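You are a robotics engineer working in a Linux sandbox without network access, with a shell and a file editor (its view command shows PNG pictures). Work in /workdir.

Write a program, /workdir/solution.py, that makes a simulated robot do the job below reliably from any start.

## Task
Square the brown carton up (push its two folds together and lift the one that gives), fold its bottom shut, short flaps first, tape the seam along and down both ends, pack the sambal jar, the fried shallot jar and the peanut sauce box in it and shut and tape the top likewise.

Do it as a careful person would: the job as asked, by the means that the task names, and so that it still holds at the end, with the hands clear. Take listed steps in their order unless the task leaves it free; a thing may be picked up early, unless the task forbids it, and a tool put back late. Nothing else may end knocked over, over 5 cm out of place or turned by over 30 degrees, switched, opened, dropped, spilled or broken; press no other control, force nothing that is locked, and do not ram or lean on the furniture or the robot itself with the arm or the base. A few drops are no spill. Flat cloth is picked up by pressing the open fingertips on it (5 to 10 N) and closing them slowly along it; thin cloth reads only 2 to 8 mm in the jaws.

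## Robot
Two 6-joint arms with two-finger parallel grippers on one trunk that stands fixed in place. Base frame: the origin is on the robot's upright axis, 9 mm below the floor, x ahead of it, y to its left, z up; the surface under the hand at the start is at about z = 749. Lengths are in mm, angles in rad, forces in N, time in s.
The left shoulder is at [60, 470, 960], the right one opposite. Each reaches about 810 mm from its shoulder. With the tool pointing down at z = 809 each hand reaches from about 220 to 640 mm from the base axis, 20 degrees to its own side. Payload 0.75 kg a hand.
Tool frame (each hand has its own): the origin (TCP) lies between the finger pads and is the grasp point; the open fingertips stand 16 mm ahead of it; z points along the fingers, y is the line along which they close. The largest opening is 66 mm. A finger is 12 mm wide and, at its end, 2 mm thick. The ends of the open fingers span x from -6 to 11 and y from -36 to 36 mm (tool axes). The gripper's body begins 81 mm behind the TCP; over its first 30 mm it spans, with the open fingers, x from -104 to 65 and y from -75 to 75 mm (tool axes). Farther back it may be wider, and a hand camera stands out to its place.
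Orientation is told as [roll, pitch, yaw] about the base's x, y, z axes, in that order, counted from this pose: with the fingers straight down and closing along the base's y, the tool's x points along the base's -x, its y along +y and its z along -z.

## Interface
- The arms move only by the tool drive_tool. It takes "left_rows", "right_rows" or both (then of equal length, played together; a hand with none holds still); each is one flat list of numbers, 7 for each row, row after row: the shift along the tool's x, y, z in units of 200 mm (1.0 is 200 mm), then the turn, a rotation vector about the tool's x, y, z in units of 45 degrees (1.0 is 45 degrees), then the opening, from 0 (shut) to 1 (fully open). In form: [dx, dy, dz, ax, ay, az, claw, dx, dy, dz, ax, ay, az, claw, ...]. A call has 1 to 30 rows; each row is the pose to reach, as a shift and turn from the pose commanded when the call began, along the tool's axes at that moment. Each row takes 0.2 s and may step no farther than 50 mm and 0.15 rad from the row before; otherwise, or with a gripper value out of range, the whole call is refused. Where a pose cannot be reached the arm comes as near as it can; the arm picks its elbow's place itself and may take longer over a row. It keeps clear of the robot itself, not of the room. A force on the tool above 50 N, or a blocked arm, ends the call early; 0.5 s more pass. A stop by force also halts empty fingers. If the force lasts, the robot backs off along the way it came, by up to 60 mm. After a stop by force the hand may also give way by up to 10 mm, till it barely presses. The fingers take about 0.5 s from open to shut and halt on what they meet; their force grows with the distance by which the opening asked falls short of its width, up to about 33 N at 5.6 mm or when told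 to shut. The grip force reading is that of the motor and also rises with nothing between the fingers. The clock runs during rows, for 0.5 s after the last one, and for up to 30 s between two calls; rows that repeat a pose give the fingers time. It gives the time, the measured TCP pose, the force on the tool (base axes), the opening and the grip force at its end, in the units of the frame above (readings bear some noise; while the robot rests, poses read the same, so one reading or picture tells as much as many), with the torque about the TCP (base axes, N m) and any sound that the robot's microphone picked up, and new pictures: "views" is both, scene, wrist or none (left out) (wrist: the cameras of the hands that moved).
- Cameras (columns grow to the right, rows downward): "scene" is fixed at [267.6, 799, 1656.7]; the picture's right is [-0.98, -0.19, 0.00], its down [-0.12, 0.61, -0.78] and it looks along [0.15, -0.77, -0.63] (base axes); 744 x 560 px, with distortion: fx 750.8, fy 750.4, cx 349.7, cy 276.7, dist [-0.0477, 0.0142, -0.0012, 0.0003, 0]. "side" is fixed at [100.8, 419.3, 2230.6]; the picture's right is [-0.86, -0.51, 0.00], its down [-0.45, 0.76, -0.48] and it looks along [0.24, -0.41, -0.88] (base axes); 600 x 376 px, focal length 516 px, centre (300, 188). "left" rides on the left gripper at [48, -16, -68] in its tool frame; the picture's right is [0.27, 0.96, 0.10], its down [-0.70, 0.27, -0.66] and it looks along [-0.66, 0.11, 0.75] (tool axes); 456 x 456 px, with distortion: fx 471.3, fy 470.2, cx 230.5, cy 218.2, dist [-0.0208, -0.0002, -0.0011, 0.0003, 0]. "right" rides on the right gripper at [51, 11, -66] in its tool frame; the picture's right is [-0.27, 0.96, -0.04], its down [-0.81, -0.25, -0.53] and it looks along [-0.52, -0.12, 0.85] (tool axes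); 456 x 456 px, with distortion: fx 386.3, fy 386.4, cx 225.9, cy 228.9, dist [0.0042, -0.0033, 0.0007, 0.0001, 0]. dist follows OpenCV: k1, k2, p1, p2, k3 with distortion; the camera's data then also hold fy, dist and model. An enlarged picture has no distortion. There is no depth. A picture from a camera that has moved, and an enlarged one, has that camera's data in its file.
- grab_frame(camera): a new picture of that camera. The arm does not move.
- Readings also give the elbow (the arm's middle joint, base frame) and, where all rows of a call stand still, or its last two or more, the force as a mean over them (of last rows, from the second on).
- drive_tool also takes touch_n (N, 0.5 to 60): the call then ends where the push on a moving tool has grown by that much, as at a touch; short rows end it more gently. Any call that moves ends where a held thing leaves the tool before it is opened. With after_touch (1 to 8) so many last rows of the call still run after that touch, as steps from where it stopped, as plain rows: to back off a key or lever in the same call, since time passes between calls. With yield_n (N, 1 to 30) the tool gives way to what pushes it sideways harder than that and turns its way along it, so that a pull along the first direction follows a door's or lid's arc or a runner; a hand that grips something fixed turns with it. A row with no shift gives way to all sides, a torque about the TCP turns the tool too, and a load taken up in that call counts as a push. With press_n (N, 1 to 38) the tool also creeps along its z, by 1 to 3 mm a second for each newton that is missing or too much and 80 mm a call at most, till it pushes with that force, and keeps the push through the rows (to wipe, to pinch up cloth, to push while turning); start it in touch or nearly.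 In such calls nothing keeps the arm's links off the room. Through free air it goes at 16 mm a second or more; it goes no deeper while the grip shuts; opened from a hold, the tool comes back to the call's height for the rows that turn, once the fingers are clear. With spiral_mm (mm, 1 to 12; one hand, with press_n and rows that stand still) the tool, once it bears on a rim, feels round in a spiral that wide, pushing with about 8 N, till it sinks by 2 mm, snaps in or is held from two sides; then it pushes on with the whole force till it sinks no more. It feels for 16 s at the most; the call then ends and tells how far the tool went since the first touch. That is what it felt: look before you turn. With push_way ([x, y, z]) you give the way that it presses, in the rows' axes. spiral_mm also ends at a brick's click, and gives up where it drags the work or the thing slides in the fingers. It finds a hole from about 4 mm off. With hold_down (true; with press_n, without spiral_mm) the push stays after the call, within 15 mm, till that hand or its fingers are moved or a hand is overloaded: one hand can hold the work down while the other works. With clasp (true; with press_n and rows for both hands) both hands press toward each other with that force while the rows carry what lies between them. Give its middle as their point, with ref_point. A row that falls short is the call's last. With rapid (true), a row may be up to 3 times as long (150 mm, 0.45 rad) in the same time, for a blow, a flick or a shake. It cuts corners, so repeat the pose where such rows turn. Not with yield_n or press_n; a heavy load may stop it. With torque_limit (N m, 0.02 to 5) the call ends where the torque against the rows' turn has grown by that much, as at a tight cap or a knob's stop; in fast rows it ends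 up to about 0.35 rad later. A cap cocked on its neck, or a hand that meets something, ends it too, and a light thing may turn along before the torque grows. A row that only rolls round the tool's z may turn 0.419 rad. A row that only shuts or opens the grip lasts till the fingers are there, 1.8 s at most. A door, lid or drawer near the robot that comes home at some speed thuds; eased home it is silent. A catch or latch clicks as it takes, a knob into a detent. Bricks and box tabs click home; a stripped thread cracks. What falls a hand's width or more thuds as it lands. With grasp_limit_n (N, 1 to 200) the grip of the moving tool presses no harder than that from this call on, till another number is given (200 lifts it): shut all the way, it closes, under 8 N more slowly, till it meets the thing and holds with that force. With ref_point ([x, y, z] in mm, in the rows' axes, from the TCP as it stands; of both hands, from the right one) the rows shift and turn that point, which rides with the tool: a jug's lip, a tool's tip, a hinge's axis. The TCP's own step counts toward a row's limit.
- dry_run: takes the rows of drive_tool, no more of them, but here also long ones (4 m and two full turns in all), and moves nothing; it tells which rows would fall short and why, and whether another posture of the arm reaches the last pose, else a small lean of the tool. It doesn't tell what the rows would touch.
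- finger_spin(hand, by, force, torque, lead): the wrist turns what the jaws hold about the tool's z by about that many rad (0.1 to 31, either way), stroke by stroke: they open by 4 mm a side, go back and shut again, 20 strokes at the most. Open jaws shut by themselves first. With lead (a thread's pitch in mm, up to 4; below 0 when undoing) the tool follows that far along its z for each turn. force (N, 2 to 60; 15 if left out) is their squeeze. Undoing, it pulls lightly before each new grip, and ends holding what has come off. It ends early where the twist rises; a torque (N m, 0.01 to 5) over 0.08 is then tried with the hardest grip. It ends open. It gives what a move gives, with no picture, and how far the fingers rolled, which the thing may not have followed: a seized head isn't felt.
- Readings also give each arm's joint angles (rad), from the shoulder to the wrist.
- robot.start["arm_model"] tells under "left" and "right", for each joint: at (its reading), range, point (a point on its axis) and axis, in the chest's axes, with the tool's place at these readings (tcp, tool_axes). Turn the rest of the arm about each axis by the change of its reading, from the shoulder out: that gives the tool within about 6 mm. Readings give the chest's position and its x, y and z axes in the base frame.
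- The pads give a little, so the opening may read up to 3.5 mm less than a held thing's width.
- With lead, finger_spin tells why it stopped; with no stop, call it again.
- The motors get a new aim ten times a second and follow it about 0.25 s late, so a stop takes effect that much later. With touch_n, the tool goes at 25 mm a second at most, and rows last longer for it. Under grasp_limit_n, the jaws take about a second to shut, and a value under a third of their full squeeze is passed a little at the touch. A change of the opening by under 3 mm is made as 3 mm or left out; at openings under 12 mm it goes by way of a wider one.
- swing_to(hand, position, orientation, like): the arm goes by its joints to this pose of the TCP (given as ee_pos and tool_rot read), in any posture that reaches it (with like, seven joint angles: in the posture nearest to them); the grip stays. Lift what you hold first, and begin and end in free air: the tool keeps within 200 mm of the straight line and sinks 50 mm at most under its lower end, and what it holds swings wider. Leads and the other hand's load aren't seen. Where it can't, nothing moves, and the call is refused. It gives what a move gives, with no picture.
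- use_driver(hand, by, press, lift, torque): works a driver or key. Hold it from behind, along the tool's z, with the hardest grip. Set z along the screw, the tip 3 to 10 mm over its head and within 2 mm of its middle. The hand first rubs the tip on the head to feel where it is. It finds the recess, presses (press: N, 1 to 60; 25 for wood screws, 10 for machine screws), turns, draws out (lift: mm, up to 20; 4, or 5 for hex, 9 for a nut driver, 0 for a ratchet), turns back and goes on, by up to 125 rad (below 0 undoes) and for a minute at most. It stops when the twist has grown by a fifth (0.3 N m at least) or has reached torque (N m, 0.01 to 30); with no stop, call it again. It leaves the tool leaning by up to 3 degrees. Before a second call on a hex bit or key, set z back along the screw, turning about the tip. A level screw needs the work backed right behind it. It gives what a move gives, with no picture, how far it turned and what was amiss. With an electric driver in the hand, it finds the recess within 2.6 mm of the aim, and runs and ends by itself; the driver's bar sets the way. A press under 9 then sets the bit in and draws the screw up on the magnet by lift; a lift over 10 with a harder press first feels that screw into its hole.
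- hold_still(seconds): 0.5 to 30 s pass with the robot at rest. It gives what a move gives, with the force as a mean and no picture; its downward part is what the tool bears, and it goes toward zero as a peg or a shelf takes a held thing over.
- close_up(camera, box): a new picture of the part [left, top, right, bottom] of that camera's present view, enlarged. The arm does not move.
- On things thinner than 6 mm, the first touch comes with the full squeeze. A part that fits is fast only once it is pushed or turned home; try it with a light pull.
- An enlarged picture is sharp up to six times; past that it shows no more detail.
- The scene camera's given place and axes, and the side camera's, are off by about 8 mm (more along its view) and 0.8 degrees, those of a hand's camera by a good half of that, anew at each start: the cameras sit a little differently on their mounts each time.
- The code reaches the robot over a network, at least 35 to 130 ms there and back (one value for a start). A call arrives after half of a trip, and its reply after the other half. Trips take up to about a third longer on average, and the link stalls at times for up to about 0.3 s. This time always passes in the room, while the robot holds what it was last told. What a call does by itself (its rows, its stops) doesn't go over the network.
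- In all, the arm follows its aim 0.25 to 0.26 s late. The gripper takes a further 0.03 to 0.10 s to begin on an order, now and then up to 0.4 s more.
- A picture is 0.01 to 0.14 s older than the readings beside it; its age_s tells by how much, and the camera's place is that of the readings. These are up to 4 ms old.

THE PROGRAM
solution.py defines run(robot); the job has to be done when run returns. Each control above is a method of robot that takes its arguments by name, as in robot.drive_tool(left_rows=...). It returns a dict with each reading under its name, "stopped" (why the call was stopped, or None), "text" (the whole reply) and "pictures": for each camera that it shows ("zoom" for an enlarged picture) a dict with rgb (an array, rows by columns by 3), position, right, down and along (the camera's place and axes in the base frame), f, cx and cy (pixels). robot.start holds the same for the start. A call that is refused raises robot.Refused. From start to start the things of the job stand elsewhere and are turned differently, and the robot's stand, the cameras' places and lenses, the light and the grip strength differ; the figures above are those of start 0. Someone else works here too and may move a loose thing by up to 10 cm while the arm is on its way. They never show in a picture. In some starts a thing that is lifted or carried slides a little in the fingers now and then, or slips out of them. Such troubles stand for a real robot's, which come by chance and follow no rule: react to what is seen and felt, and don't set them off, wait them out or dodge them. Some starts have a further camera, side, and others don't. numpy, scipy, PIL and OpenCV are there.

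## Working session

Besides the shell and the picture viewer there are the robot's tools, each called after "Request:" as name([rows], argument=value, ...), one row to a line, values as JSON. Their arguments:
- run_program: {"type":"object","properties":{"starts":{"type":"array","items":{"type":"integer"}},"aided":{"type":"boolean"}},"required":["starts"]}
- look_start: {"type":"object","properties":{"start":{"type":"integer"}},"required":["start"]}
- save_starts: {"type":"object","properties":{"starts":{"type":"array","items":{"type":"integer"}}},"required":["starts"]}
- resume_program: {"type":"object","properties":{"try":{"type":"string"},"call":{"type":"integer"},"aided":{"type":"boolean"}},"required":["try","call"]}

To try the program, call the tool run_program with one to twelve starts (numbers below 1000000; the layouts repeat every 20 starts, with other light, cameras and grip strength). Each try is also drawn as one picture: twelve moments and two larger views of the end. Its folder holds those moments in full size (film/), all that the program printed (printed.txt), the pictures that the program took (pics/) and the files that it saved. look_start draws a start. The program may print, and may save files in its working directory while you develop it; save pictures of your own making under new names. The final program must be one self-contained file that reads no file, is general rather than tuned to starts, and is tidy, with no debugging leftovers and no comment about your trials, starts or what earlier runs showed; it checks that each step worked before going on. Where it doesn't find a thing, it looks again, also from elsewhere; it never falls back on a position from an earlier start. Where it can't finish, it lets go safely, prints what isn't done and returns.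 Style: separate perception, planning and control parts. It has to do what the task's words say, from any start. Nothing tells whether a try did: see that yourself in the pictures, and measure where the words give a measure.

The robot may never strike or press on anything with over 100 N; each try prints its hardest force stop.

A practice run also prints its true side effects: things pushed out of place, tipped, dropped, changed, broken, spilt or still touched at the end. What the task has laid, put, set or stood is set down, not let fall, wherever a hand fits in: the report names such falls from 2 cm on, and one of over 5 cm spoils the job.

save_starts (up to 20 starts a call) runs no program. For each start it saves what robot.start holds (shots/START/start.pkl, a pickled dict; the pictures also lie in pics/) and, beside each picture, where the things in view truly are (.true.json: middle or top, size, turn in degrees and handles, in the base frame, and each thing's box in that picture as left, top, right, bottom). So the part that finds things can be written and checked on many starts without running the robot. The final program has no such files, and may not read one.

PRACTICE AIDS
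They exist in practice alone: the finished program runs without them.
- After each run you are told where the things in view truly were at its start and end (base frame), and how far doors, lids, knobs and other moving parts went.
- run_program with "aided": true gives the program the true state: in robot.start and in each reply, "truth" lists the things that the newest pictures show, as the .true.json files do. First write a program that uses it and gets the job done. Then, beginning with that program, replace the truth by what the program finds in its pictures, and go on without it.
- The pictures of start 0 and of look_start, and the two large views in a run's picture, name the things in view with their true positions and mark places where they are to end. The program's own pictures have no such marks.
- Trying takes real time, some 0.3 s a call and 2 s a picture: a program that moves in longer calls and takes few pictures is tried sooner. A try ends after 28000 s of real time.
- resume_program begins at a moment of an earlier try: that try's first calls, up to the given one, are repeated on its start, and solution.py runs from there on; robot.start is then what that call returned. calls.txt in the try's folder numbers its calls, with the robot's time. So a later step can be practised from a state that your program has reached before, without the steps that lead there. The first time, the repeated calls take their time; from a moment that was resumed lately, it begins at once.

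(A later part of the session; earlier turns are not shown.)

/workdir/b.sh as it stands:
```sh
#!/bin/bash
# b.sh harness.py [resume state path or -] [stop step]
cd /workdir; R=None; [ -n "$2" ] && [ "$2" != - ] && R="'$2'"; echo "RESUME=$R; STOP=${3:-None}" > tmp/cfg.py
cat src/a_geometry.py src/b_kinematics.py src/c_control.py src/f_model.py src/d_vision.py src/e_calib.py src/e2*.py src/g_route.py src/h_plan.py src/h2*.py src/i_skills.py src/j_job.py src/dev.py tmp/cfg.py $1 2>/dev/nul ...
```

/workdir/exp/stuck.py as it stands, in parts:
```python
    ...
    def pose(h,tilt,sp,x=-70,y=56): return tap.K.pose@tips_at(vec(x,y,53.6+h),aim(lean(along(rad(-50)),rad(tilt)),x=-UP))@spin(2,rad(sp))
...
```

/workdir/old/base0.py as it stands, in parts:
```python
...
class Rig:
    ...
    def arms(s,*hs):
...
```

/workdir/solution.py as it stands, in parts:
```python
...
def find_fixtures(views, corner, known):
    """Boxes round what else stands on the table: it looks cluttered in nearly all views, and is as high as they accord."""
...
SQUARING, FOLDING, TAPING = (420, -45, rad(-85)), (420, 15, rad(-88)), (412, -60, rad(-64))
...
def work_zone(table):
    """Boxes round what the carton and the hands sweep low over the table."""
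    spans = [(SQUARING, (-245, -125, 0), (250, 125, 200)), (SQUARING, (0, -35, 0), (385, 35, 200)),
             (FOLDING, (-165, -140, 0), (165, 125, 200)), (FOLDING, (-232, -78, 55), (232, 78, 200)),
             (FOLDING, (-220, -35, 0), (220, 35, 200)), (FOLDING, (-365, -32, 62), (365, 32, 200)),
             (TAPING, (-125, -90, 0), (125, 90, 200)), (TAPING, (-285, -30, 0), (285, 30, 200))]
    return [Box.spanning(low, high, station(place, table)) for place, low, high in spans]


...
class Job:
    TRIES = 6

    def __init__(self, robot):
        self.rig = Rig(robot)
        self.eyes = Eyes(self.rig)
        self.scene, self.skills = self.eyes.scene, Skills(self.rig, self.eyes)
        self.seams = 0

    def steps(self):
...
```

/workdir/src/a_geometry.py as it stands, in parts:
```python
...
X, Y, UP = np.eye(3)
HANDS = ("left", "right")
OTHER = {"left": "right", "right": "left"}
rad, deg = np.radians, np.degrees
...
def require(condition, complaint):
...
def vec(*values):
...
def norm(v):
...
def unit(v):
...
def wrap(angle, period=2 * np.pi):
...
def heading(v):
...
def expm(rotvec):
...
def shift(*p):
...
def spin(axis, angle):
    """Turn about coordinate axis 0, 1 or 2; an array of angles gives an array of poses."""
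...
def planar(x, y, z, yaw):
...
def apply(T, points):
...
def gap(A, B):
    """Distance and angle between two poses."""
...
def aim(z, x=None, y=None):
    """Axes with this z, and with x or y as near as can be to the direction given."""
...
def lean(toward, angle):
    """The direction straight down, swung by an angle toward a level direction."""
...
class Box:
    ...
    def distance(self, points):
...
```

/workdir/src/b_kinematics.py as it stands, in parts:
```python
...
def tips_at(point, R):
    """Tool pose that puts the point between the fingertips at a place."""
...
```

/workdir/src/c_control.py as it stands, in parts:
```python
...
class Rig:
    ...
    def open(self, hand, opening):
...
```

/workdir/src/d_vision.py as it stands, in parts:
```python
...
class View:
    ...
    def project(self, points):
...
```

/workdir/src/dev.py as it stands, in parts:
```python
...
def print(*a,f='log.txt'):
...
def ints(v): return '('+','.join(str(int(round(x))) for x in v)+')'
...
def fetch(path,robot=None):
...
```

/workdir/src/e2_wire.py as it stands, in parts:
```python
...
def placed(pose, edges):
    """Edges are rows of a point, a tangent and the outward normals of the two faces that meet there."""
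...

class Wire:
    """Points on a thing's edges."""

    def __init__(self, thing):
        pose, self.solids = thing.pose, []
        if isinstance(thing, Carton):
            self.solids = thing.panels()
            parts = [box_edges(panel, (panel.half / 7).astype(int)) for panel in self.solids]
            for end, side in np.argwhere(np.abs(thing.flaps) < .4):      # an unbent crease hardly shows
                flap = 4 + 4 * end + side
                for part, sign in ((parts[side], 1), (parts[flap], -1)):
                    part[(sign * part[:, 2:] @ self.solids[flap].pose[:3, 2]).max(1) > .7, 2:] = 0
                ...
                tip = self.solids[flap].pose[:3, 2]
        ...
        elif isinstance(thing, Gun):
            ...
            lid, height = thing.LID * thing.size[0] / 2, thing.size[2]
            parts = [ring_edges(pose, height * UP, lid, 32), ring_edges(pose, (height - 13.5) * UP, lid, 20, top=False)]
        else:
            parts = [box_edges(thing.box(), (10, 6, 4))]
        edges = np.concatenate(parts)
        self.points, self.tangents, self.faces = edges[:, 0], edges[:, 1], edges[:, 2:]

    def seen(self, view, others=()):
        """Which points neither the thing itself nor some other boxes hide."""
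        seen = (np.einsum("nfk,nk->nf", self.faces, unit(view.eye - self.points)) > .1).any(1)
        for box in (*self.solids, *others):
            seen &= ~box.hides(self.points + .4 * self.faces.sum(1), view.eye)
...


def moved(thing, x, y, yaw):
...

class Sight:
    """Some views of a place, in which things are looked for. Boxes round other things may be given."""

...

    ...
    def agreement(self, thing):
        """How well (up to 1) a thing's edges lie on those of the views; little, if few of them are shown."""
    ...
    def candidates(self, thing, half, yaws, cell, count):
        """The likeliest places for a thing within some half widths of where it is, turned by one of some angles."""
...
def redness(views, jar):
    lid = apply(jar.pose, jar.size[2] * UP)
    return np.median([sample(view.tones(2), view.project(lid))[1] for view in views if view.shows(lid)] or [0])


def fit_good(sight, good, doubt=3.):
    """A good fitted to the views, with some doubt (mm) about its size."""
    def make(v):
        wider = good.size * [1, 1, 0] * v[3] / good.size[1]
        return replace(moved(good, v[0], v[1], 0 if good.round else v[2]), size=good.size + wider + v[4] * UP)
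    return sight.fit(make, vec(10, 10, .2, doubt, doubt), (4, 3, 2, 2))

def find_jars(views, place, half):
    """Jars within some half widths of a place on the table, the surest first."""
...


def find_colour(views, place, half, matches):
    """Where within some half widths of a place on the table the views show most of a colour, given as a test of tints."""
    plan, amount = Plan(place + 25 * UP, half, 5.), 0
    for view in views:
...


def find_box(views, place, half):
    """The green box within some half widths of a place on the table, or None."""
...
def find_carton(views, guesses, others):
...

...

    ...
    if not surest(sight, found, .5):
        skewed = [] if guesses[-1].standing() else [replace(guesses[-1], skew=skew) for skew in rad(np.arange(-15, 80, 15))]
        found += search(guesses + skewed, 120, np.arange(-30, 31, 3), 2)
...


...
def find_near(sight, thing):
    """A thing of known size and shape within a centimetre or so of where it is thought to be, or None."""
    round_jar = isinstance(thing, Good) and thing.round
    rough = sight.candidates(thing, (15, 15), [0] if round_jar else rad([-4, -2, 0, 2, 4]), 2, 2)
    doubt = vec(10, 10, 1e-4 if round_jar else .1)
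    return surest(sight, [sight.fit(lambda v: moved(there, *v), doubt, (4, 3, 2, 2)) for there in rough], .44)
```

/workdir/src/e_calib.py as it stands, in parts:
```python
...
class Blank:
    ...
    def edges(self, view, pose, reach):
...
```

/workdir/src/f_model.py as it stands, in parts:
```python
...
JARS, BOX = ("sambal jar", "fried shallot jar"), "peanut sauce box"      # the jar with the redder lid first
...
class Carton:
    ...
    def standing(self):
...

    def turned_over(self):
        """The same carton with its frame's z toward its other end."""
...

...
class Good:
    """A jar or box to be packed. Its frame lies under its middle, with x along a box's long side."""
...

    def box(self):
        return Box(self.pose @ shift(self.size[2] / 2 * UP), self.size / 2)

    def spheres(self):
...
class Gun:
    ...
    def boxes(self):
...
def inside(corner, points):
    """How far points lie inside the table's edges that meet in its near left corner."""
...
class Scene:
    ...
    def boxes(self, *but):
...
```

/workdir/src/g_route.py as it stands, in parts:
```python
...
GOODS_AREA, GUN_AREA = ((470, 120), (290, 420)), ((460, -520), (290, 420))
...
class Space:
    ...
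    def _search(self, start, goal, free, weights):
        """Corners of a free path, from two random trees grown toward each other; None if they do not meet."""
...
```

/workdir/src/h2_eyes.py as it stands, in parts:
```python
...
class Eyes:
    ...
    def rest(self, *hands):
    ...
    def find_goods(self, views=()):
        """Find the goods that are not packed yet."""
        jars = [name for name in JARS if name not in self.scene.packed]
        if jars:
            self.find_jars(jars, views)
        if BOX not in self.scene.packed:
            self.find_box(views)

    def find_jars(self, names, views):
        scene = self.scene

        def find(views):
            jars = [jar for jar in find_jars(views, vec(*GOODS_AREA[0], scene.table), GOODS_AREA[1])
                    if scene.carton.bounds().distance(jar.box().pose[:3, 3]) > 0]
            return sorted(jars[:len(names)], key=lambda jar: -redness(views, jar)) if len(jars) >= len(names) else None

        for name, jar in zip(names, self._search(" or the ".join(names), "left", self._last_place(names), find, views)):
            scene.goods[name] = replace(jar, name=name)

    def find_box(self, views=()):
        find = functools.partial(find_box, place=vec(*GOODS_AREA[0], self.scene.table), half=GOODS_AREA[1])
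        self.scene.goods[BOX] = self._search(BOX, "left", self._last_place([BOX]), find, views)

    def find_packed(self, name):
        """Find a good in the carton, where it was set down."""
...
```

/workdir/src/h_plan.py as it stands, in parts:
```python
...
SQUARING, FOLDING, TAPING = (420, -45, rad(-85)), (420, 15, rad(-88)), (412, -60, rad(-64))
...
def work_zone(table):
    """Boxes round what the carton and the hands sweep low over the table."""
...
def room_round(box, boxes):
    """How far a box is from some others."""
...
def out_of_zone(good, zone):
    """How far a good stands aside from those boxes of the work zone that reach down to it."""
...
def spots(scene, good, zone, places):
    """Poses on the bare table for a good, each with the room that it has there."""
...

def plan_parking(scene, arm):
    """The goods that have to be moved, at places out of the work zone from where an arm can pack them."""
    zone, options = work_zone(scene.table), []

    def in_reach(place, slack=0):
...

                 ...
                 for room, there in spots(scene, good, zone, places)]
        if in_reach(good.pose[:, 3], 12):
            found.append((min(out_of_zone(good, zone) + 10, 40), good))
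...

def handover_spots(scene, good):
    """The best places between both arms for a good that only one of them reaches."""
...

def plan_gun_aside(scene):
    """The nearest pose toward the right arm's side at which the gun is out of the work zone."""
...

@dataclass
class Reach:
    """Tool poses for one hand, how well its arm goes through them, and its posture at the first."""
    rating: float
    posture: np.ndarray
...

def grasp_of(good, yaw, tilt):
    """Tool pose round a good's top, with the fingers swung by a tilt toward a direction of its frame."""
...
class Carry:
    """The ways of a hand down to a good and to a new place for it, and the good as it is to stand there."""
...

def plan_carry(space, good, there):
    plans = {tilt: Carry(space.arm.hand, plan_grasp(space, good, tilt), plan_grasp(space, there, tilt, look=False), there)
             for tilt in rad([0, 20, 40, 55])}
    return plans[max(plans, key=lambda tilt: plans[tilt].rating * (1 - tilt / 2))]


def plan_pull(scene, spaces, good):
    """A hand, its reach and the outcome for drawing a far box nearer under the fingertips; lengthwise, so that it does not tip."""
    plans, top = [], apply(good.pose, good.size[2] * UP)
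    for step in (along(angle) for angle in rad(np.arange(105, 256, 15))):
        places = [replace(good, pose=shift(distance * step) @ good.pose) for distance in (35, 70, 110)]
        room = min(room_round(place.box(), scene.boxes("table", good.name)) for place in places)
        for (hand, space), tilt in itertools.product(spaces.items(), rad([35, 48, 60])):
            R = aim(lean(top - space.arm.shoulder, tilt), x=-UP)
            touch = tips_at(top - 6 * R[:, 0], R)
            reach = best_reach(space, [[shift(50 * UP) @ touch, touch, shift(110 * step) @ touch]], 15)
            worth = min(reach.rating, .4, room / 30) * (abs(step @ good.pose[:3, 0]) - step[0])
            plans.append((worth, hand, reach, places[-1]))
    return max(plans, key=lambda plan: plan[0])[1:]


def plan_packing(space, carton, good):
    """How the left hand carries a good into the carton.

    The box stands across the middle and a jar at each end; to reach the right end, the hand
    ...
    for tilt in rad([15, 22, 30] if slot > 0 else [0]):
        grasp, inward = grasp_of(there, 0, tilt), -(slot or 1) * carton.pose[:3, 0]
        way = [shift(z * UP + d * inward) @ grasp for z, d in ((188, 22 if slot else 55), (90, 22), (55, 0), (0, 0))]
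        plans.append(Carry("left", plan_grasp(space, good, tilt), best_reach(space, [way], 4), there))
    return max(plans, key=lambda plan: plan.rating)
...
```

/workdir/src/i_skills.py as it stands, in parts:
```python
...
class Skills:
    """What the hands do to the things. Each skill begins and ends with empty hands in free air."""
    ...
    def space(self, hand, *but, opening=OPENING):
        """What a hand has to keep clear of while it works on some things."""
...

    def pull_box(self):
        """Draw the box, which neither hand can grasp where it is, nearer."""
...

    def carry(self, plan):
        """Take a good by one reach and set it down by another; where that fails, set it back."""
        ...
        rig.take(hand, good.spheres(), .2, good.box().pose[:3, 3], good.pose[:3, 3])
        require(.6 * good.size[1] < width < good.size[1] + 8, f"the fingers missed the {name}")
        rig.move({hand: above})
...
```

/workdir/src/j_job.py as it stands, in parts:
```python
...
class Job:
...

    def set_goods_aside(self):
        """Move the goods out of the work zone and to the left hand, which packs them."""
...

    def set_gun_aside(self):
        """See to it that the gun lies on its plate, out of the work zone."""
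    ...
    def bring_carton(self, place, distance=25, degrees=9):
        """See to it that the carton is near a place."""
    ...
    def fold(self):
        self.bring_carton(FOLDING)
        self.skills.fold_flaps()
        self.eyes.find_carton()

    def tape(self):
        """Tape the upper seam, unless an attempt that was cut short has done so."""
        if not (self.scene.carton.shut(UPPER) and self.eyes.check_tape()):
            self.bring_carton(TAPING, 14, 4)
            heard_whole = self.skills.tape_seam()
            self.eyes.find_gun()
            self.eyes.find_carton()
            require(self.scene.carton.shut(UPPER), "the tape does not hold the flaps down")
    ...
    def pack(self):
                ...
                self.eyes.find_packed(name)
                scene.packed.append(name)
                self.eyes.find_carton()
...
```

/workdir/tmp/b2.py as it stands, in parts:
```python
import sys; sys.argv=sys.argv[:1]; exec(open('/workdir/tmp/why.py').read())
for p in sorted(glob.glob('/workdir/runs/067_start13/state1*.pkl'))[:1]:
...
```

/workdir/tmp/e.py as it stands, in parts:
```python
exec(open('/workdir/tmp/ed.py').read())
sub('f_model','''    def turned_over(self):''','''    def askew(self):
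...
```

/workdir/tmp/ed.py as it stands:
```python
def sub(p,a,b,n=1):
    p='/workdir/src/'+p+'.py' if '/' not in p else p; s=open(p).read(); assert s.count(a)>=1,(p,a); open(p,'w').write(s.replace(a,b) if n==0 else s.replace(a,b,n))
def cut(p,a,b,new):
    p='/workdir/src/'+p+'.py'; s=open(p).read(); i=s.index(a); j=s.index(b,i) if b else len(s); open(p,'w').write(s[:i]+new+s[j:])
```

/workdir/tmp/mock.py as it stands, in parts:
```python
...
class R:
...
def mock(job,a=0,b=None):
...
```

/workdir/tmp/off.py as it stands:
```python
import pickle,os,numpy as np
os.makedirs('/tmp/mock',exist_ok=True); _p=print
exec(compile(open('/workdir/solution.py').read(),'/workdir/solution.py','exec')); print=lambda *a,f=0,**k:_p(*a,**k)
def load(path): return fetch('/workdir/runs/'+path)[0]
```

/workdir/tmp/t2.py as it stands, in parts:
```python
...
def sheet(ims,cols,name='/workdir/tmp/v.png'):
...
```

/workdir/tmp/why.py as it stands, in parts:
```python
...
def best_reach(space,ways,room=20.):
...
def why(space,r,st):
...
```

View /workdir/tmp/v.png

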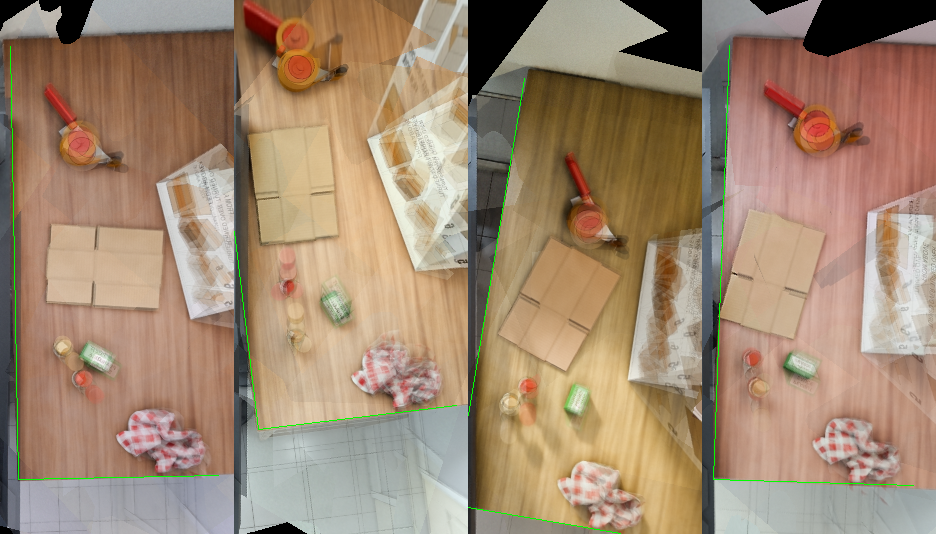

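```bash
cd /workdir; for r in runs/0[56]*; do grep -B1 -A1 "!!.*held thing left" $r/trace.txt 2>/dev/null| grep "^\[" | cut -c1-17 | tr '\n' ' ' | sed "s|^|${r:5} |;s|$|\n|"; done; grep -h "slipped" runs/0[56]*/log.txt | cut -c1-120; cat > tmp/b3.py <<'EOF'
exec(open('/workdir/tmp/t2.py').read())
ims=[]
for p in sorted(glob.glob('/workdir/runs/067_start27/see*jars.pkl'))[:2]:
  d=fetch(p); t=d['truth']['fried shallot jar']; P=d['off']@planar(*t['centre'],rad(t['yaw']+90))@spin(1,np.pi/2)@shift(0,0,-35)
  for v in d['views'][:3 if not ims else 1]:
    c=v.project(apply(P,(0,0,35))); k=norm(v.eye-P[:3,3])/v.focal[0]*2.6
    im=cv2.warpAffine(v.rgb[...,::-1].copy(),np.array([[k,0,130-k*c[0]],[0,k,130-k*c[1]]]),(260,260),flags=cv2.INTER_CUBIC)
    for z in range(0,71,10): cv2.circle(im,tuple(np.int32((v.project(apply(P,(-27.5 if z<55 else -23.4,0,z)))-c)*k+130)),1,(255,0,0),-1)
    ims.append(im)
sheet(ims,4)
EOF
python3 tmp/b3.py
```

```text
054_start14 [66] carry:1512 C [67] carry:1516 C 
054_start9 [61] carry:1512 C [62] carry:1516 C 
055_start9 [83] carry:2080 C [84] carry:2083 C 
056_start5 [371] carry:2142  [372] carry:2145  
062_start28 [387] run_ta:2567 [388] tape_s:2494 
066_start25 [411] grip_g:2513 [412] C(428,17,85 
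067_start10 [515] carry:2294  [516] carry:2297  
067_start17 [308] fold_f:2466 [309] fold_f:2467 
067_start27 [84] carry:2297 C [85] carry:2301 C 
067_start56 [709] tape_s:2563 [710] tape_s:2564 
```

View /workdir/tmp/v.png

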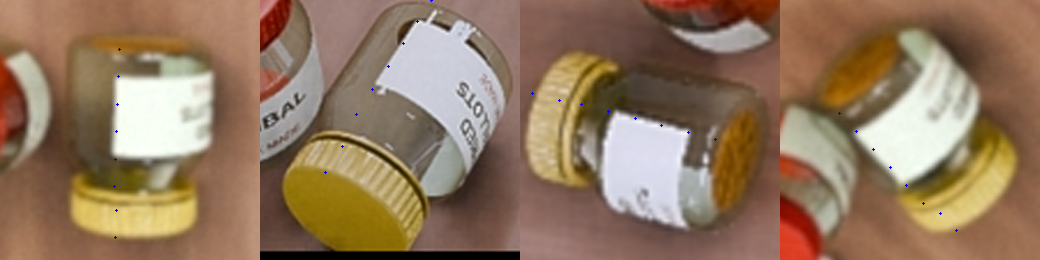

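```bash
cd /workdir && cp -r src old/src_ctx11a && python3 - <<'EOF'
exec(open('tmp/ed.py').read())
sub('f_model','''    def box(self):
        return Box(self.pose @ shift(self.size[2] / 2 * UP), self.size / 2)
''','''    def fallen(self):
        return self.pose[2, 2] < .7

    def toppled(self):
        """The jar on its side, with its middle over the same spot and its lid toward its frame's x."""
        return replace(self, pose=self.pose @ shift(-self.size[2] / 2, 0, self.size[0] / 2) @ spin(1, np.pi / 2))

    def box(self):
        return Box(self.pose @ shift(self.size[2] / 2 * UP), self.size / 2)
''')
sub('e2_wire','''class Wire:
    """Points on a thing's edges."""

    def __init__(self, thing):
        pose, self.solids = thing.pose, []''','''def flank_edges(pose, radius, heights):
    """Lines up a cylinder's side, of which those on its outline show."""
    out, left, right = (spin(2, rad(np.arange(0, 360, 20) + turn))[:, :3, 0] for turn in (0, 10, -10))
    return placed(pose, np.concatenate([np.stack([z * UP + radius * out, 0 * out + UP, left, right], 1) for z in heights]))


class Wire:
    """Points on a thing's edges."""

    def __init__(self, thing):
        pose, self.solids = thing.pose, []''')
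sub('e2_wire','''lid, 20, top=False)]
''','''lid, 20, top=False)]
            if thing.fallen():
                parts += [flank_edges(pose, lid, height - vec(3, 6, 9, 12)),
                          flank_edges(pose, thing.size[0] / 2, height * np.linspace(.15, .55, 5))]
''')
sub('e2_wire','''        seen = (np.einsum("nfk,nk->nf", self.faces, unit(view.eye - self.points)) > .1).any(1)
''','''        facing = np.einsum("nfk,nk->nf", self.faces, unit(view.eye - self.points))
        bend = norm(self.faces[:, 0] - self.faces[:, 1])
        seen = np.where((bend > .1) & (bend < .5), facing.prod(1) < 0, facing.max(1) > .1)
''')
sub('e2_wire','''replace(moved(good, v[0], v[1], 0 if good.round else v[2]), size''','''replace(moved(good, v[0], v[1], v[2] * shows_turn(good)), size''')
sub('e2_wire','''class Sight:
''','''def shows_turn(thing):
    return not isinstance(thing, Good) or not thing.round or thing.fallen()


class Sight:
''')
sub('e2_wire','''    round_jar = isinstance(thing, Good) and thing.round
    rough = sight.candidates(thing, (15, 15), [0] if round_jar else rad([-4, -2, 0, 2, 4]), 2, 2)
    doubt = vec(10, 10, 1e-4 if round_jar else .1)''','''    rough = sight.candidates(thing, (15, 15), rad([-4, -2, 0, 2, 4]) if shows_turn(thing) else [0], 2, 2)
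    doubt = vec(10, 10, .1 if shows_turn(thing) else 1e-4)''')
cut('e2_wire','def find_jars(','\n\ndef find_colour','''def find_jars(views, place, half, fallen=False):
    """Jars within some half widths of a place on the table, the surest first; if asked, those on their sides too."""
    sight, found = Sight(views, place), []
    for height in (70, 80, 75):
        jar = Good("jar", shift(place), vec(54, 54, height), True)
        found += [fit_good(sight, there) for there in sight.candidates(jar, half, [0], 2.6, 4)]
    for rough in sight.candidates(jar.toppled(), half, rad(np.arange(0, 360, 12)), 3, 6) if fallen else ():
        found.append(fit_good(sight, sight.candidates(rough, (24, 24), rad(np.arange(-20, 21, 4)), 1.6, 1)[0], 1.5))
    jars = []
    for score, jar in sorted(((sight.agreement(jar), jar) for jar in found), key=lambda pair: -pair[0]):
        if score > .58 and all(gap(jar.box().pose, other.box().pose)[0] > 45 for other in jars):
            jars.append(jar)
    return jars
''')
sub('e2_wire','lid = apply(jar.pose, jar.size[2] * UP)','lid = apply(jar.pose, (jar.size[2] - 5) * UP)')
EOF
./b.sh exp/real.py -; cat > tmp/b4.py <<'EOF'
exec(open('/workdir/tmp/t2.py').read())
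for p in sorted(glob.glob('/workdir/runs/067_start27/see*jars.pkl')):
  d=fetch(p); t=d['truth']['fried shallot jar']; P=d['off']@planar(*t['centre'],rad(t['yaw']+90))@spin(1,np.pi/2)@shift(0,0,-35); T=Good('j',P,vec(55,55,70),True)
  for V in (d['views'],[v for v in d['views'] if v.camera!='side']):
    t0=time.time(); place=vec(*GOODS_AREA[0],d['scene'].table); S=Sight(V,place); J=find_jars(V,place,GOODS_AREA[1],True)
    print(d['n'],len(V),f'{time.time()-t0:.0f}s true {S.agreement(T):.2f}',[(j.fallen()*1,ints(j.box().pose[:2,3]-T.box().pose[:2,3]),round(deg(heading(j.pose[:,2])-heading(P[:,2]))),ints(j.size[1:]),f'{S.agreement(j):.2f} r{redness(V,j):.2f}') for j in J])
EOF
python3 tmp/b4.py | tr -d "'" | sed 's/np.int64//g'
```

```text
100 3 10s true 0.72 [((0), (63,-16), -79, (54,70), 0.90 r1.23), ((1), (-3,-3), -1, (56,75), 0.82 r0.18)]
100 2 6s true 0.75 [((0), (63,-16), -79, (54,70), 0.91 r0.95), ((1), (-4,-3), -1, (55,75), 0.84 r0.19), ((1), (27,-190), -151, (53,75), 0.64 r0.01)]
104 3 10s true 0.74 [((0), (63,-16), -79, (54,70), 0.86 r1.22), ((1), (-3,-3), 0, (56,75), 0.81 r0.18)]
104 2 7s true 0.78 [((0), (63,-17), -79, (54,69), 0.85 r0.95), ((1), (-3,-3), -1, (56,75), 0.84 r0.20)]
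108 3 10s true 0.78 [((0), (63,-16), -79, (54,70), 0.91 r0.65), ((1), (-4,-3), -2, (55,75), 0.85 r0.21), ((1), (24,-178), 29, (55,75), 0.59 r-0.60)]
108 2 7s true 0.83 [((0), (60,-11), -79, (53,78), 0.92 r0.48), ((1), (-3,-4), -1, (55,75), 0.88 r0.22), ((1), (28,-182), -148, (53,75), 0.67 r0.01)]
112 3 10s true 0.69 [((0), (63,-16), -79, (54,70), 0.86 r1.16), ((1), (-3,-2), -1, (55,75), 0.77 r0.18), ((1), (30,-196), -146, (54,75), 0.58 r0.01)]
112 2 7s true 0.71 [((0), (63,-17), -79, (54,70), 0.85 r0.90), ((1), (-3,-2), -2, (55,75), 0.78 r0.18), ((1), (24,-183), -147, (54,75), 0.60 r0.01)]
```

```bash
cd /workdir && python3 - <<'EOF'
exec(open('tmp/ed.py').read())
sub('e2_wire','if score > .58 and all(','if score > (.7 if jar.fallen() else .58) and all(')
sub('f_model','''    def turned_over(self):''','''    def contains(self, good):
        return self.standing() and Box(self.pose, self.OUTER).distance(good.box().pose[:3, 3]) <= 0

    def turned_over(self):''')
cut('h2_eyes','''        jars = [name for name in JARS if name not in self.scene.packed]''','''        for name, jar in zip(names, self._search(''','''        if BOX not in self.scene.packed:
            self.find_box(views)
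        jars = [name for name in JARS if name not in self.scene.packed]
        if jars:
            self.find_jars(jars, views)

    def find_jars(self, names, views):
        scene = self.scene
        others = [good.box() for good in scene.goods.values() if good.name not in names]

        def find(views):
            for fallen in (False, True):
                jars = [jar for jar in find_jars(views, vec(*GOODS_AREA[0], scene.table), GOODS_AREA[1], fallen)
                        if all(box.distance(jar.box().pose[:3, 3]) > 10 for box in others)]
                if len(jars) >= len(names):
                    return sorted(sorted(jars, key=scene.carton.contains)[:len(names)], key=lambda jar: -redness(views, jar))
            return None

''')
sub('h2_eyes','def find_box(self, views=()):','def find_box(self, views):')
sub('h_plan','''def plan_parking(scene, arm):
    """The goods that have to be moved, at places out of the work zone from where an arm can pack them."""''','''def plan_parking(scene, arm, *anyway):
    """The goods that have to be moved (some named ones anyway), at places out of the work zone from where an arm can pack them."""''')
sub('h_plan','if in_reach(good.pose[:, 3], 12):','if in_reach(good.pose[:, 3], 12) and not good.fallen() and good.name not in anyway:')
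cut('h_plan','def grasp_of(','\n\n@dataclass\nclass Carry','''def grip_on(good, tilt, roll=0.):
    """Tool pose in a good's frame, leaning toward its x and rolled across that: round its top, or round a fallen jar's middle."""
    depth = good.size[2] / 2 if good.fallen() else (14 if good.round else 19) * (1 - tilt / 6)
    return tips_at(vec(5 * np.sin(tilt), 0, good.size[2] - depth), expm(roll * X) @ aim(lean(X, tilt), y=Y))


def plan_grasp(space, good, grip, look=True):
    """The way down to a good: from high above it, perhaps by a pose to look from, by just above it, to round it."""
    outward = heading(good.pose[:3, 3] - space.arm.shoulder) - heading(good.pose[:, 0])
    if good.fallen():
        yaws = rad([0, 20, -20])
    elif good.round:
        yaws = outward + rad([0, 30, -30, 60, -60, 90, -90, 135, -135])
    else:
        yaws = sorted((0, np.pi), key=lambda yaw: abs(wrap(yaw - outward)))
    ways = [[shift(z * UP) @ good.pose @ spin(2, yaw) @ grip for z in (110, 42, 0)] for yaw in yaws]
    return best_reach(space, [[above, *[hover @ shift(20 * X)] * look, hover, grasp] for above, hover, grasp in ways], 15)
''')
cut('h_plan','def plan_carry(','\n\ndef plan_packing','''def plan_carry(space, good, there):
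    """How a hand carries a good to a new place, leaning no more than it has to."""
    tilts, rolls = (55, 66, 90, 110, 125) if good.fallen() else (0, 20, 40, 55), (0,) if good.round else (0, 22, -22)
    plans = []
    for tilt, roll in itertools.product(rad(tilts), rad(rolls)):
        grip = grip_on(good, tilt, roll)
        plan = Carry(space.arm.hand, plan_grasp(space, good, grip), plan_grasp(space, there, grip, look=False), there)
        plans.append((min(plan.rating, .25 if roll else 1) / (1 + tilt), plan))
    return max(plans, key=lambda plan: plan[0])[1]


def plan_handover(scene, spaces, good):
    """How a hand carries a good to between both arms, or None. A fallen jar that neither can stand up is turned on the way."""
    found = sorted(spots(scene, good, [], itertools.product(range(330, 540, 24), range(-60, 300, 24))),
                   key=lambda spot: norm(spot[1].pose[:2, 3] - (400, 20)) / 10 - min(spot[0], 40))
    places = [there for room, there in found[:6] if room > 5]
    options = [("right", there) for there in places] + [("left", there) for there in places[:2]]
    if good.fallen():
        options += [(hand, moved(there, 0, 0, yaw).toppled())
                    for there in places[:2] for yaw in rad([135, 90, 180, 45, 225]) for hand in HANDS]
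    plans = (plan_carry(spaces[hand], good, there) for hand, there in options)
    return next((plan for plan in plans if plan.rating > .12), None)
''')
cut('h_plan','def handover_spots(','def plan_gun_aside','')
sub('h_plan','''        grasp, inward = grasp_of(there, 0, tilt), -(slot or 1) * carton.pose[:3, 0]
        way = [shift(z * UP + d * inward) @ grasp for z, d in ((188, 22 if slot else 55), (90, 22), (55, 0), (0, 0))]
        plans.append(Carry("left", plan_grasp(space, good, tilt), best''','''        grip, inward = grip_on(there, tilt), -(slot or 1) * carton.pose[:3, 0]
        way = [shift(z * UP + d * inward) @ there.pose @ grip for z, d in ((188, 22 if slot else 55), (90, 22), (55, 0), (0, 0))]
        plans.append(Carry("left", plan_grasp(space, good, grip), best''')
cut('i_skills','    def pull_box(self):','    def carry(self','')
sub('i_skills','width < good.size[1] + 8','width < good.size[1] + 10')
cut('j_job','    def set_goods_aside(self):','    def set_gun_aside','''    def set_goods_aside(self, *anyway):
        """Move the goods out of the work zone and to the left hand, which packs them."""
        scene, skills = self.scene, self.skills
        self.eyes.rest("right")
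        for there in plan_parking(scene, self.rig.arms["left"], *anyway):
            plan = plan_carry(skills.space("left", there.name), scene.goods[there.name], there)
            for _ in range(2):
                if plan.rating < .12:
                    self.bring_nearer(there.name)
                    plan = plan_carry(skills.space("left", there.name), scene.goods[there.name], there)
            skills.carry(plan)
        self.eyes.find_goods()

    def bring_nearer(self, name):
        plan = plan_handover(self.scene, {h: self.skills.space(h, name) for h in HANDS}, self.scene.goods[name])
        require(plan is not None, f"neither hand reaches the {name}")
        self.eyes.rest(OTHER[plan.hand])
        self.skills.carry(plan)
        self.eyes.rest("right")

''')
cut('j_job','''                self.bring_carton(FOLDING)
                self.eyes.rest("right")
                plan = plan_packing''','''                scene.packed.append(name)''','''                self.bring_carton(FOLDING)
                self.eyes.rest("right")
                good = scene.goods[name]
                plan = plan_packing(self.skills.space("left", name, opening=56), scene.carton, good)
                if plan.pick.rating > .05 and not good.fallen():
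                    self.skills.carry(plan)
                    self.eyes.find_packed(name)
                elif not scene.carton.contains(good):
                    self.set_goods_aside(name)
                    return
''')
EOF
./b.sh exp/real.py -; cat > tmp/b5.py <<'EOF'
import sys; A=sys.argv[1:]; sys.argv=sys.argv[:1]; exec(open('/workdir/tmp/why.py').read())
rs=np.random.default_rng(1); _c=Skills.carry; L=[]
def carry(s,p):
    if p.there.name==name: L.append(f"{p.hand[0]}{p.rating:.1f}{'L' if p.there.fallen() else ''}")
    _c(s,p)
Skills.carry=carry; name=BOX if A[0]=='box' else JARS[1]
for k in range(14):
    r=['067_start13/state59','067_start27/state61','067_start6/state59','067_start15/state59'][k%4]
    j,i,n,T=fetch(f'/workdir/runs/{r}.pkl',R()); sc=j.scene; g=sc.goods[name]
    while True:
        x,y,a=rs.uniform((500,-60,0),(630,250,360)) if name==BOX else rs.uniform((300,-60,0),(600,400,360))
        h=replace(g,pose=planar(x,y,sc.table,rad(a))); h=h if name==BOX else h.toppled()
        if room_round(h.box(),sc.boxes('table',name))>20 and inside(sc.corner,h.pose[:3,3])>40: break
    sc.goods[name]=h; L.clear(); t0=time.time(); m=mock(j,1,2); print(r[9:11],ints((x,y,a)),L,m[:75],round(time.time()-t0),flush=True)
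EOF
timeout 560 python3 tmp/b5.py box > tmp/o1 & timeout 560 python3 tmp/b5.py jar; wait; cat tmp/o1
```

```text
13 (454,377,52) ['l1.0'] ok 9
27 (399,303,109) ['l1.0'] ok 6
6/ (384,163,353) ['l0.6'] ok 6
15 (312,183,165) ['l0.6L', 'l0.4'] ok 10
13 (478,60,302) ['r0.3', 'l1.0'] ok 9
27 (558,343,170) ['l0.6'] ok 7
6/ (382,-57,232) ['r0.4', 'l1.0'] ok 7
15 (365,234,290) ['l0.7'] ok 9
13 (589,9,174) ['l0.5'] ok 8
27 (349,113,114) ['l0.6'] ok 6
6/ (332,231,137) ['l0.4'] ok 7
15 (403,190,71) ['l0.9'] ok 8
13 (599,52,92) ['l0.6'] ok 9
27 (426,246,164) ['l0.6'] ok 7
13 (623,37,152) ['l0.3'] ok 9
27 (608,67,198) ['l0.3'] ok 6
6/ (504,174,194) ['l1.0'] ok 6
15 (559,-18,145) ['l0.5'] ok 9
13 (536,90,353) ['l0.7'] ok 8
27 (536,-10,349) ['l0.4'] ok 6
6/ (567,-24,224) ['r0.5', 'l0.5'] ok 7
15 (601,130,330) ['l0.7'] ok 9
13 (577,21,302) ['l0.5'] ok 8
27 (566,98,271) ['l0.3'] ok 6
6/ (519,194,246) ['l1.0'] ok 6
15 (602,-1,289) ['l0.3'] ok 9
13 (612,212,170) ['l0.7'] ok 9
27 (536,-58,232) ['r0.7', 'l0.6'] ok 7
```

```bash
cd /workdir; python3 - <<'EOF'
exec(open('tmp/ed.py').read())
if 'if guesses[-1].standing() else [replace' in open('src/e2_wire.py').read():
    sub('e2_wire','''        skewed = [] if guesses[-1].standing() else [replace(guesses[-1], skew=skew) for skew in rad(np.arange(-15, 80, 15))]''',
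'''        skewed = [replace(guesses[-1], skew=skew) for skew in rad(np.arange(-15, 80, 15)) if guesses[-1].flaps.max() < rad(60)]''')
EOF
./b.sh exp/real.py - && (python3 tmp/why.py 3 067_start32/state61.pkl | cut -c1-200 & python3 tmp/why.py 3 067_start13/state59.pkl | cut -c1-200; wait); sed -i 's/TRIES = 6/TRIES = 4/' solution.py
```

```text
067_start32/state61.pkl FAIL set the goods aside Trouble('the fried shallot jar cannot be set down where it should') [('set_goods_aside', 2737), ('carry', 2312), ('require', 28)] [('samb', '(311,-91)'
['set_goods_aside', 'plan_carry', 'plan_grasp'] left -0.33 leeway 0.46 clear -7 at 5/6 sphere (566,206,796) 2.0 tool (4,34,14) box (650,222,768) (118,26,33) -7
['set_goods_aside', 'plan_carry', 'plan_grasp'] left 0.92 leeway 0.35 clear 14 at 6/7 sphere (514,81,825) 6.375 tool (-10,42,-17) box (642,122,780) (116,26,45) 14
['set_goods_aside', 'plan_carry', 'plan_grasp'] left -0.35 leeway 0.39 clear -7 at 5/6 sphere (566,204,796) 2.0 tool (4,34,14) box (650,222,768) (118,26,33) -7
067_start13/state59.pkl ok [('samb', '(404,-52)', -88), ('frie', '(400,81)', 92), ('pean', '(408,15)', -178)]
```

```bash
cd /workdir && cat > tmp/b6.py <<'EOF'
import sys; sys.argv=sys.argv[:1]; exec(open('/workdir/tmp/why.py').read())
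j,i,n,T=fetch('/workdir/runs/067_start32/state61.pkl',R()); sc=j.scene; sc.corner=planar(223,339,sc.table,rad(-7))
d=fetch(glob.glob('/workdir/runs/067_start32/see*fixtures.pkl')[-1]); sc.fixtures=find_fixtures(d['views'],sc.corner,d['more'][1])
print([(x.name[:4],ints(x.pose[:2,3])) for x in plan_parking(sc,j.rig.arms['left'])],mock(j,1))
EOF
python3 tmp/b6.py; grep -c "TRIES = 4" solution.py
```

```text
[('frie', '(340,288)'), ('samb', '(280,240)'), ('pean', '(448,276)')] FAIL stand it upright Trouble('the left hand cannot reach its work') [('turn_upright', 2802), ('clasp_carton', 2425), ('begin', 2282), ('require', 28)]
1
```

```bash
cd /workdir && cat >> tmp/b6.py <<'EOF'
for x in LOG[-16:]:
    if x[0].arm.hand=='left': why(x[0],x[1],'')
print(ints(sc.carton.pose[:3,3]),deg(heading(sc.carton.pose[:,0])),[round(out_of_zone(g,work_zone(sc.table))) for g in sc.goods.values()])
EOF
python3 tmp/b6.py | cut -c1-170
```

```text
[('frie', '(340,288)'), ('samb', '(280,240)'), ('pean', '(448,276)')] FAIL stand it upright Trouble('the left hand cannot reach its work') [('turn_upright', 2802), ('clas
 left -0.28 leeway 0.19 clear -2 at 33/35 sphere (402,249,788) 15.0 tool (56,-9,-82) box (448,276,758) (43,25,20) -2
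 left no posture (350,68,855) (415,170,856)
 left -0.03 leeway 0.20 clear -0 at 0/35 sphere (301,192,797) 19.0 tool (-78,-11,-122) box (280,240,775) (26,26,37) 0
 left no posture (350,68,855) (415,155,856)
 left -0.03 leeway 0.21 clear -0 at 0/35 sphere (301,192,797) 19.0 tool (-78,-11,-122) box (280,240,775) (26,26,37) 0
 left no posture (350,68,855) (415,135,856)
 left -0.03 leeway 0.23 clear -0 at 0/35 sphere (301,192,797) 19.0 tool (-78,-11,-122) box (280,240,775) (26,26,37) 0
 left no posture (350,68,855) (415,110,856)
(412,-60,857) -64.0 [16, 12, 18]
```

```bash
cd /workdir && grep -n "^class Box" -B1 -A42 src/a_geometry.py
```

```text
141-@dataclass
142:class Box:
143-    pose: np.ndarray
144-    half: np.ndarray
145-
146-    @classmethod
147-    def spanning(cls, low, high, pose=np.eye(4)):
148-        low, high = np.asarray(low, float), np.asarray(high, float)
149-        return cls(pose @ shift((low + high) / 2), np.abs(high - low) / 2)
150-
151-    def corners(self):
152-        return apply(self.pose, CORNERS * self.half)
153-
154-    def distance(self, points):
155-        out = np.abs((points - self.pose[:3, 3]) @ self.pose[:3, :3]) - self.half
156-        return norm(np.maximum(out, 0)) + np.minimum(out.max(-1), 0)
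157-
158-    def hides(self, points, eye):
159-        start = (points - self.pose[:3, 3]) @ self.pose[:3, :3]
160-        way = (eye - points) @ self.pose[:3, :3] + 1e-9
161-        a, b = (-self.half - start) / way, (self.half - start) / way
162-        return np.maximum(np.minimum(a, b).max(-1), 0) < np.minimum(np.maximum(a, b).min(-1), 1)
163-
164-
165-def beads(a, b, count):
166-    """A row of spheres (x, y, z, radius) from one to another."""
167-    return np.linspace(a, b, count)
168-
```

```bash
cd /workdir && python3 - <<'EOF'
exec(open('tmp/ed.py').read())
if 'class Drum' not in open('src/a_geometry.py').read():
    sub('a_geometry','''    def distance(self, points):
        out = np.abs((points - self.pose[:3, 3]) @ self.pose[:3, :3]) - self.half
''','''    def _beyond(self, points):
        return np.abs(points) - self.half

    def distance(self, points):
        out = self._beyond((points - self.pose[:3, 3]) @ self.pose[:3, :3])
''')
    sub('a_geometry','''def beads(''','''class Drum(Box):
    """A box of which only the cylinder round its z is solid."""

    def _beyond(self, points):
        return np.stack([norm(points[..., :2]), np.abs(points[..., 2])], -1) - self.half[1:]


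def beads(''')
    sub('f_model','return Box(self.pose @ shift(self.size[2] / 2 * UP), self.size / 2)','return (Drum if self.round else Box)(self.pose @ shift(self.size[2] / 2 * UP), self.size / 2)')
    sub('h_plan','(TAPING, (-285, -30, 0), (285, 30, 200))','(TAPING, (-295, -30, 0), (285, 30, 200))')
EOF
./b.sh exp/real.py - && python3 tmp/b6.py | head -1 | cut -c1-170; sed -i 's/TRIES = 6/TRIES = 4/' solution.py
```

```text
[('frie', '(340,288)'), ('samb', '(280,252)'), ('pean', '(448,276)')] ok
```

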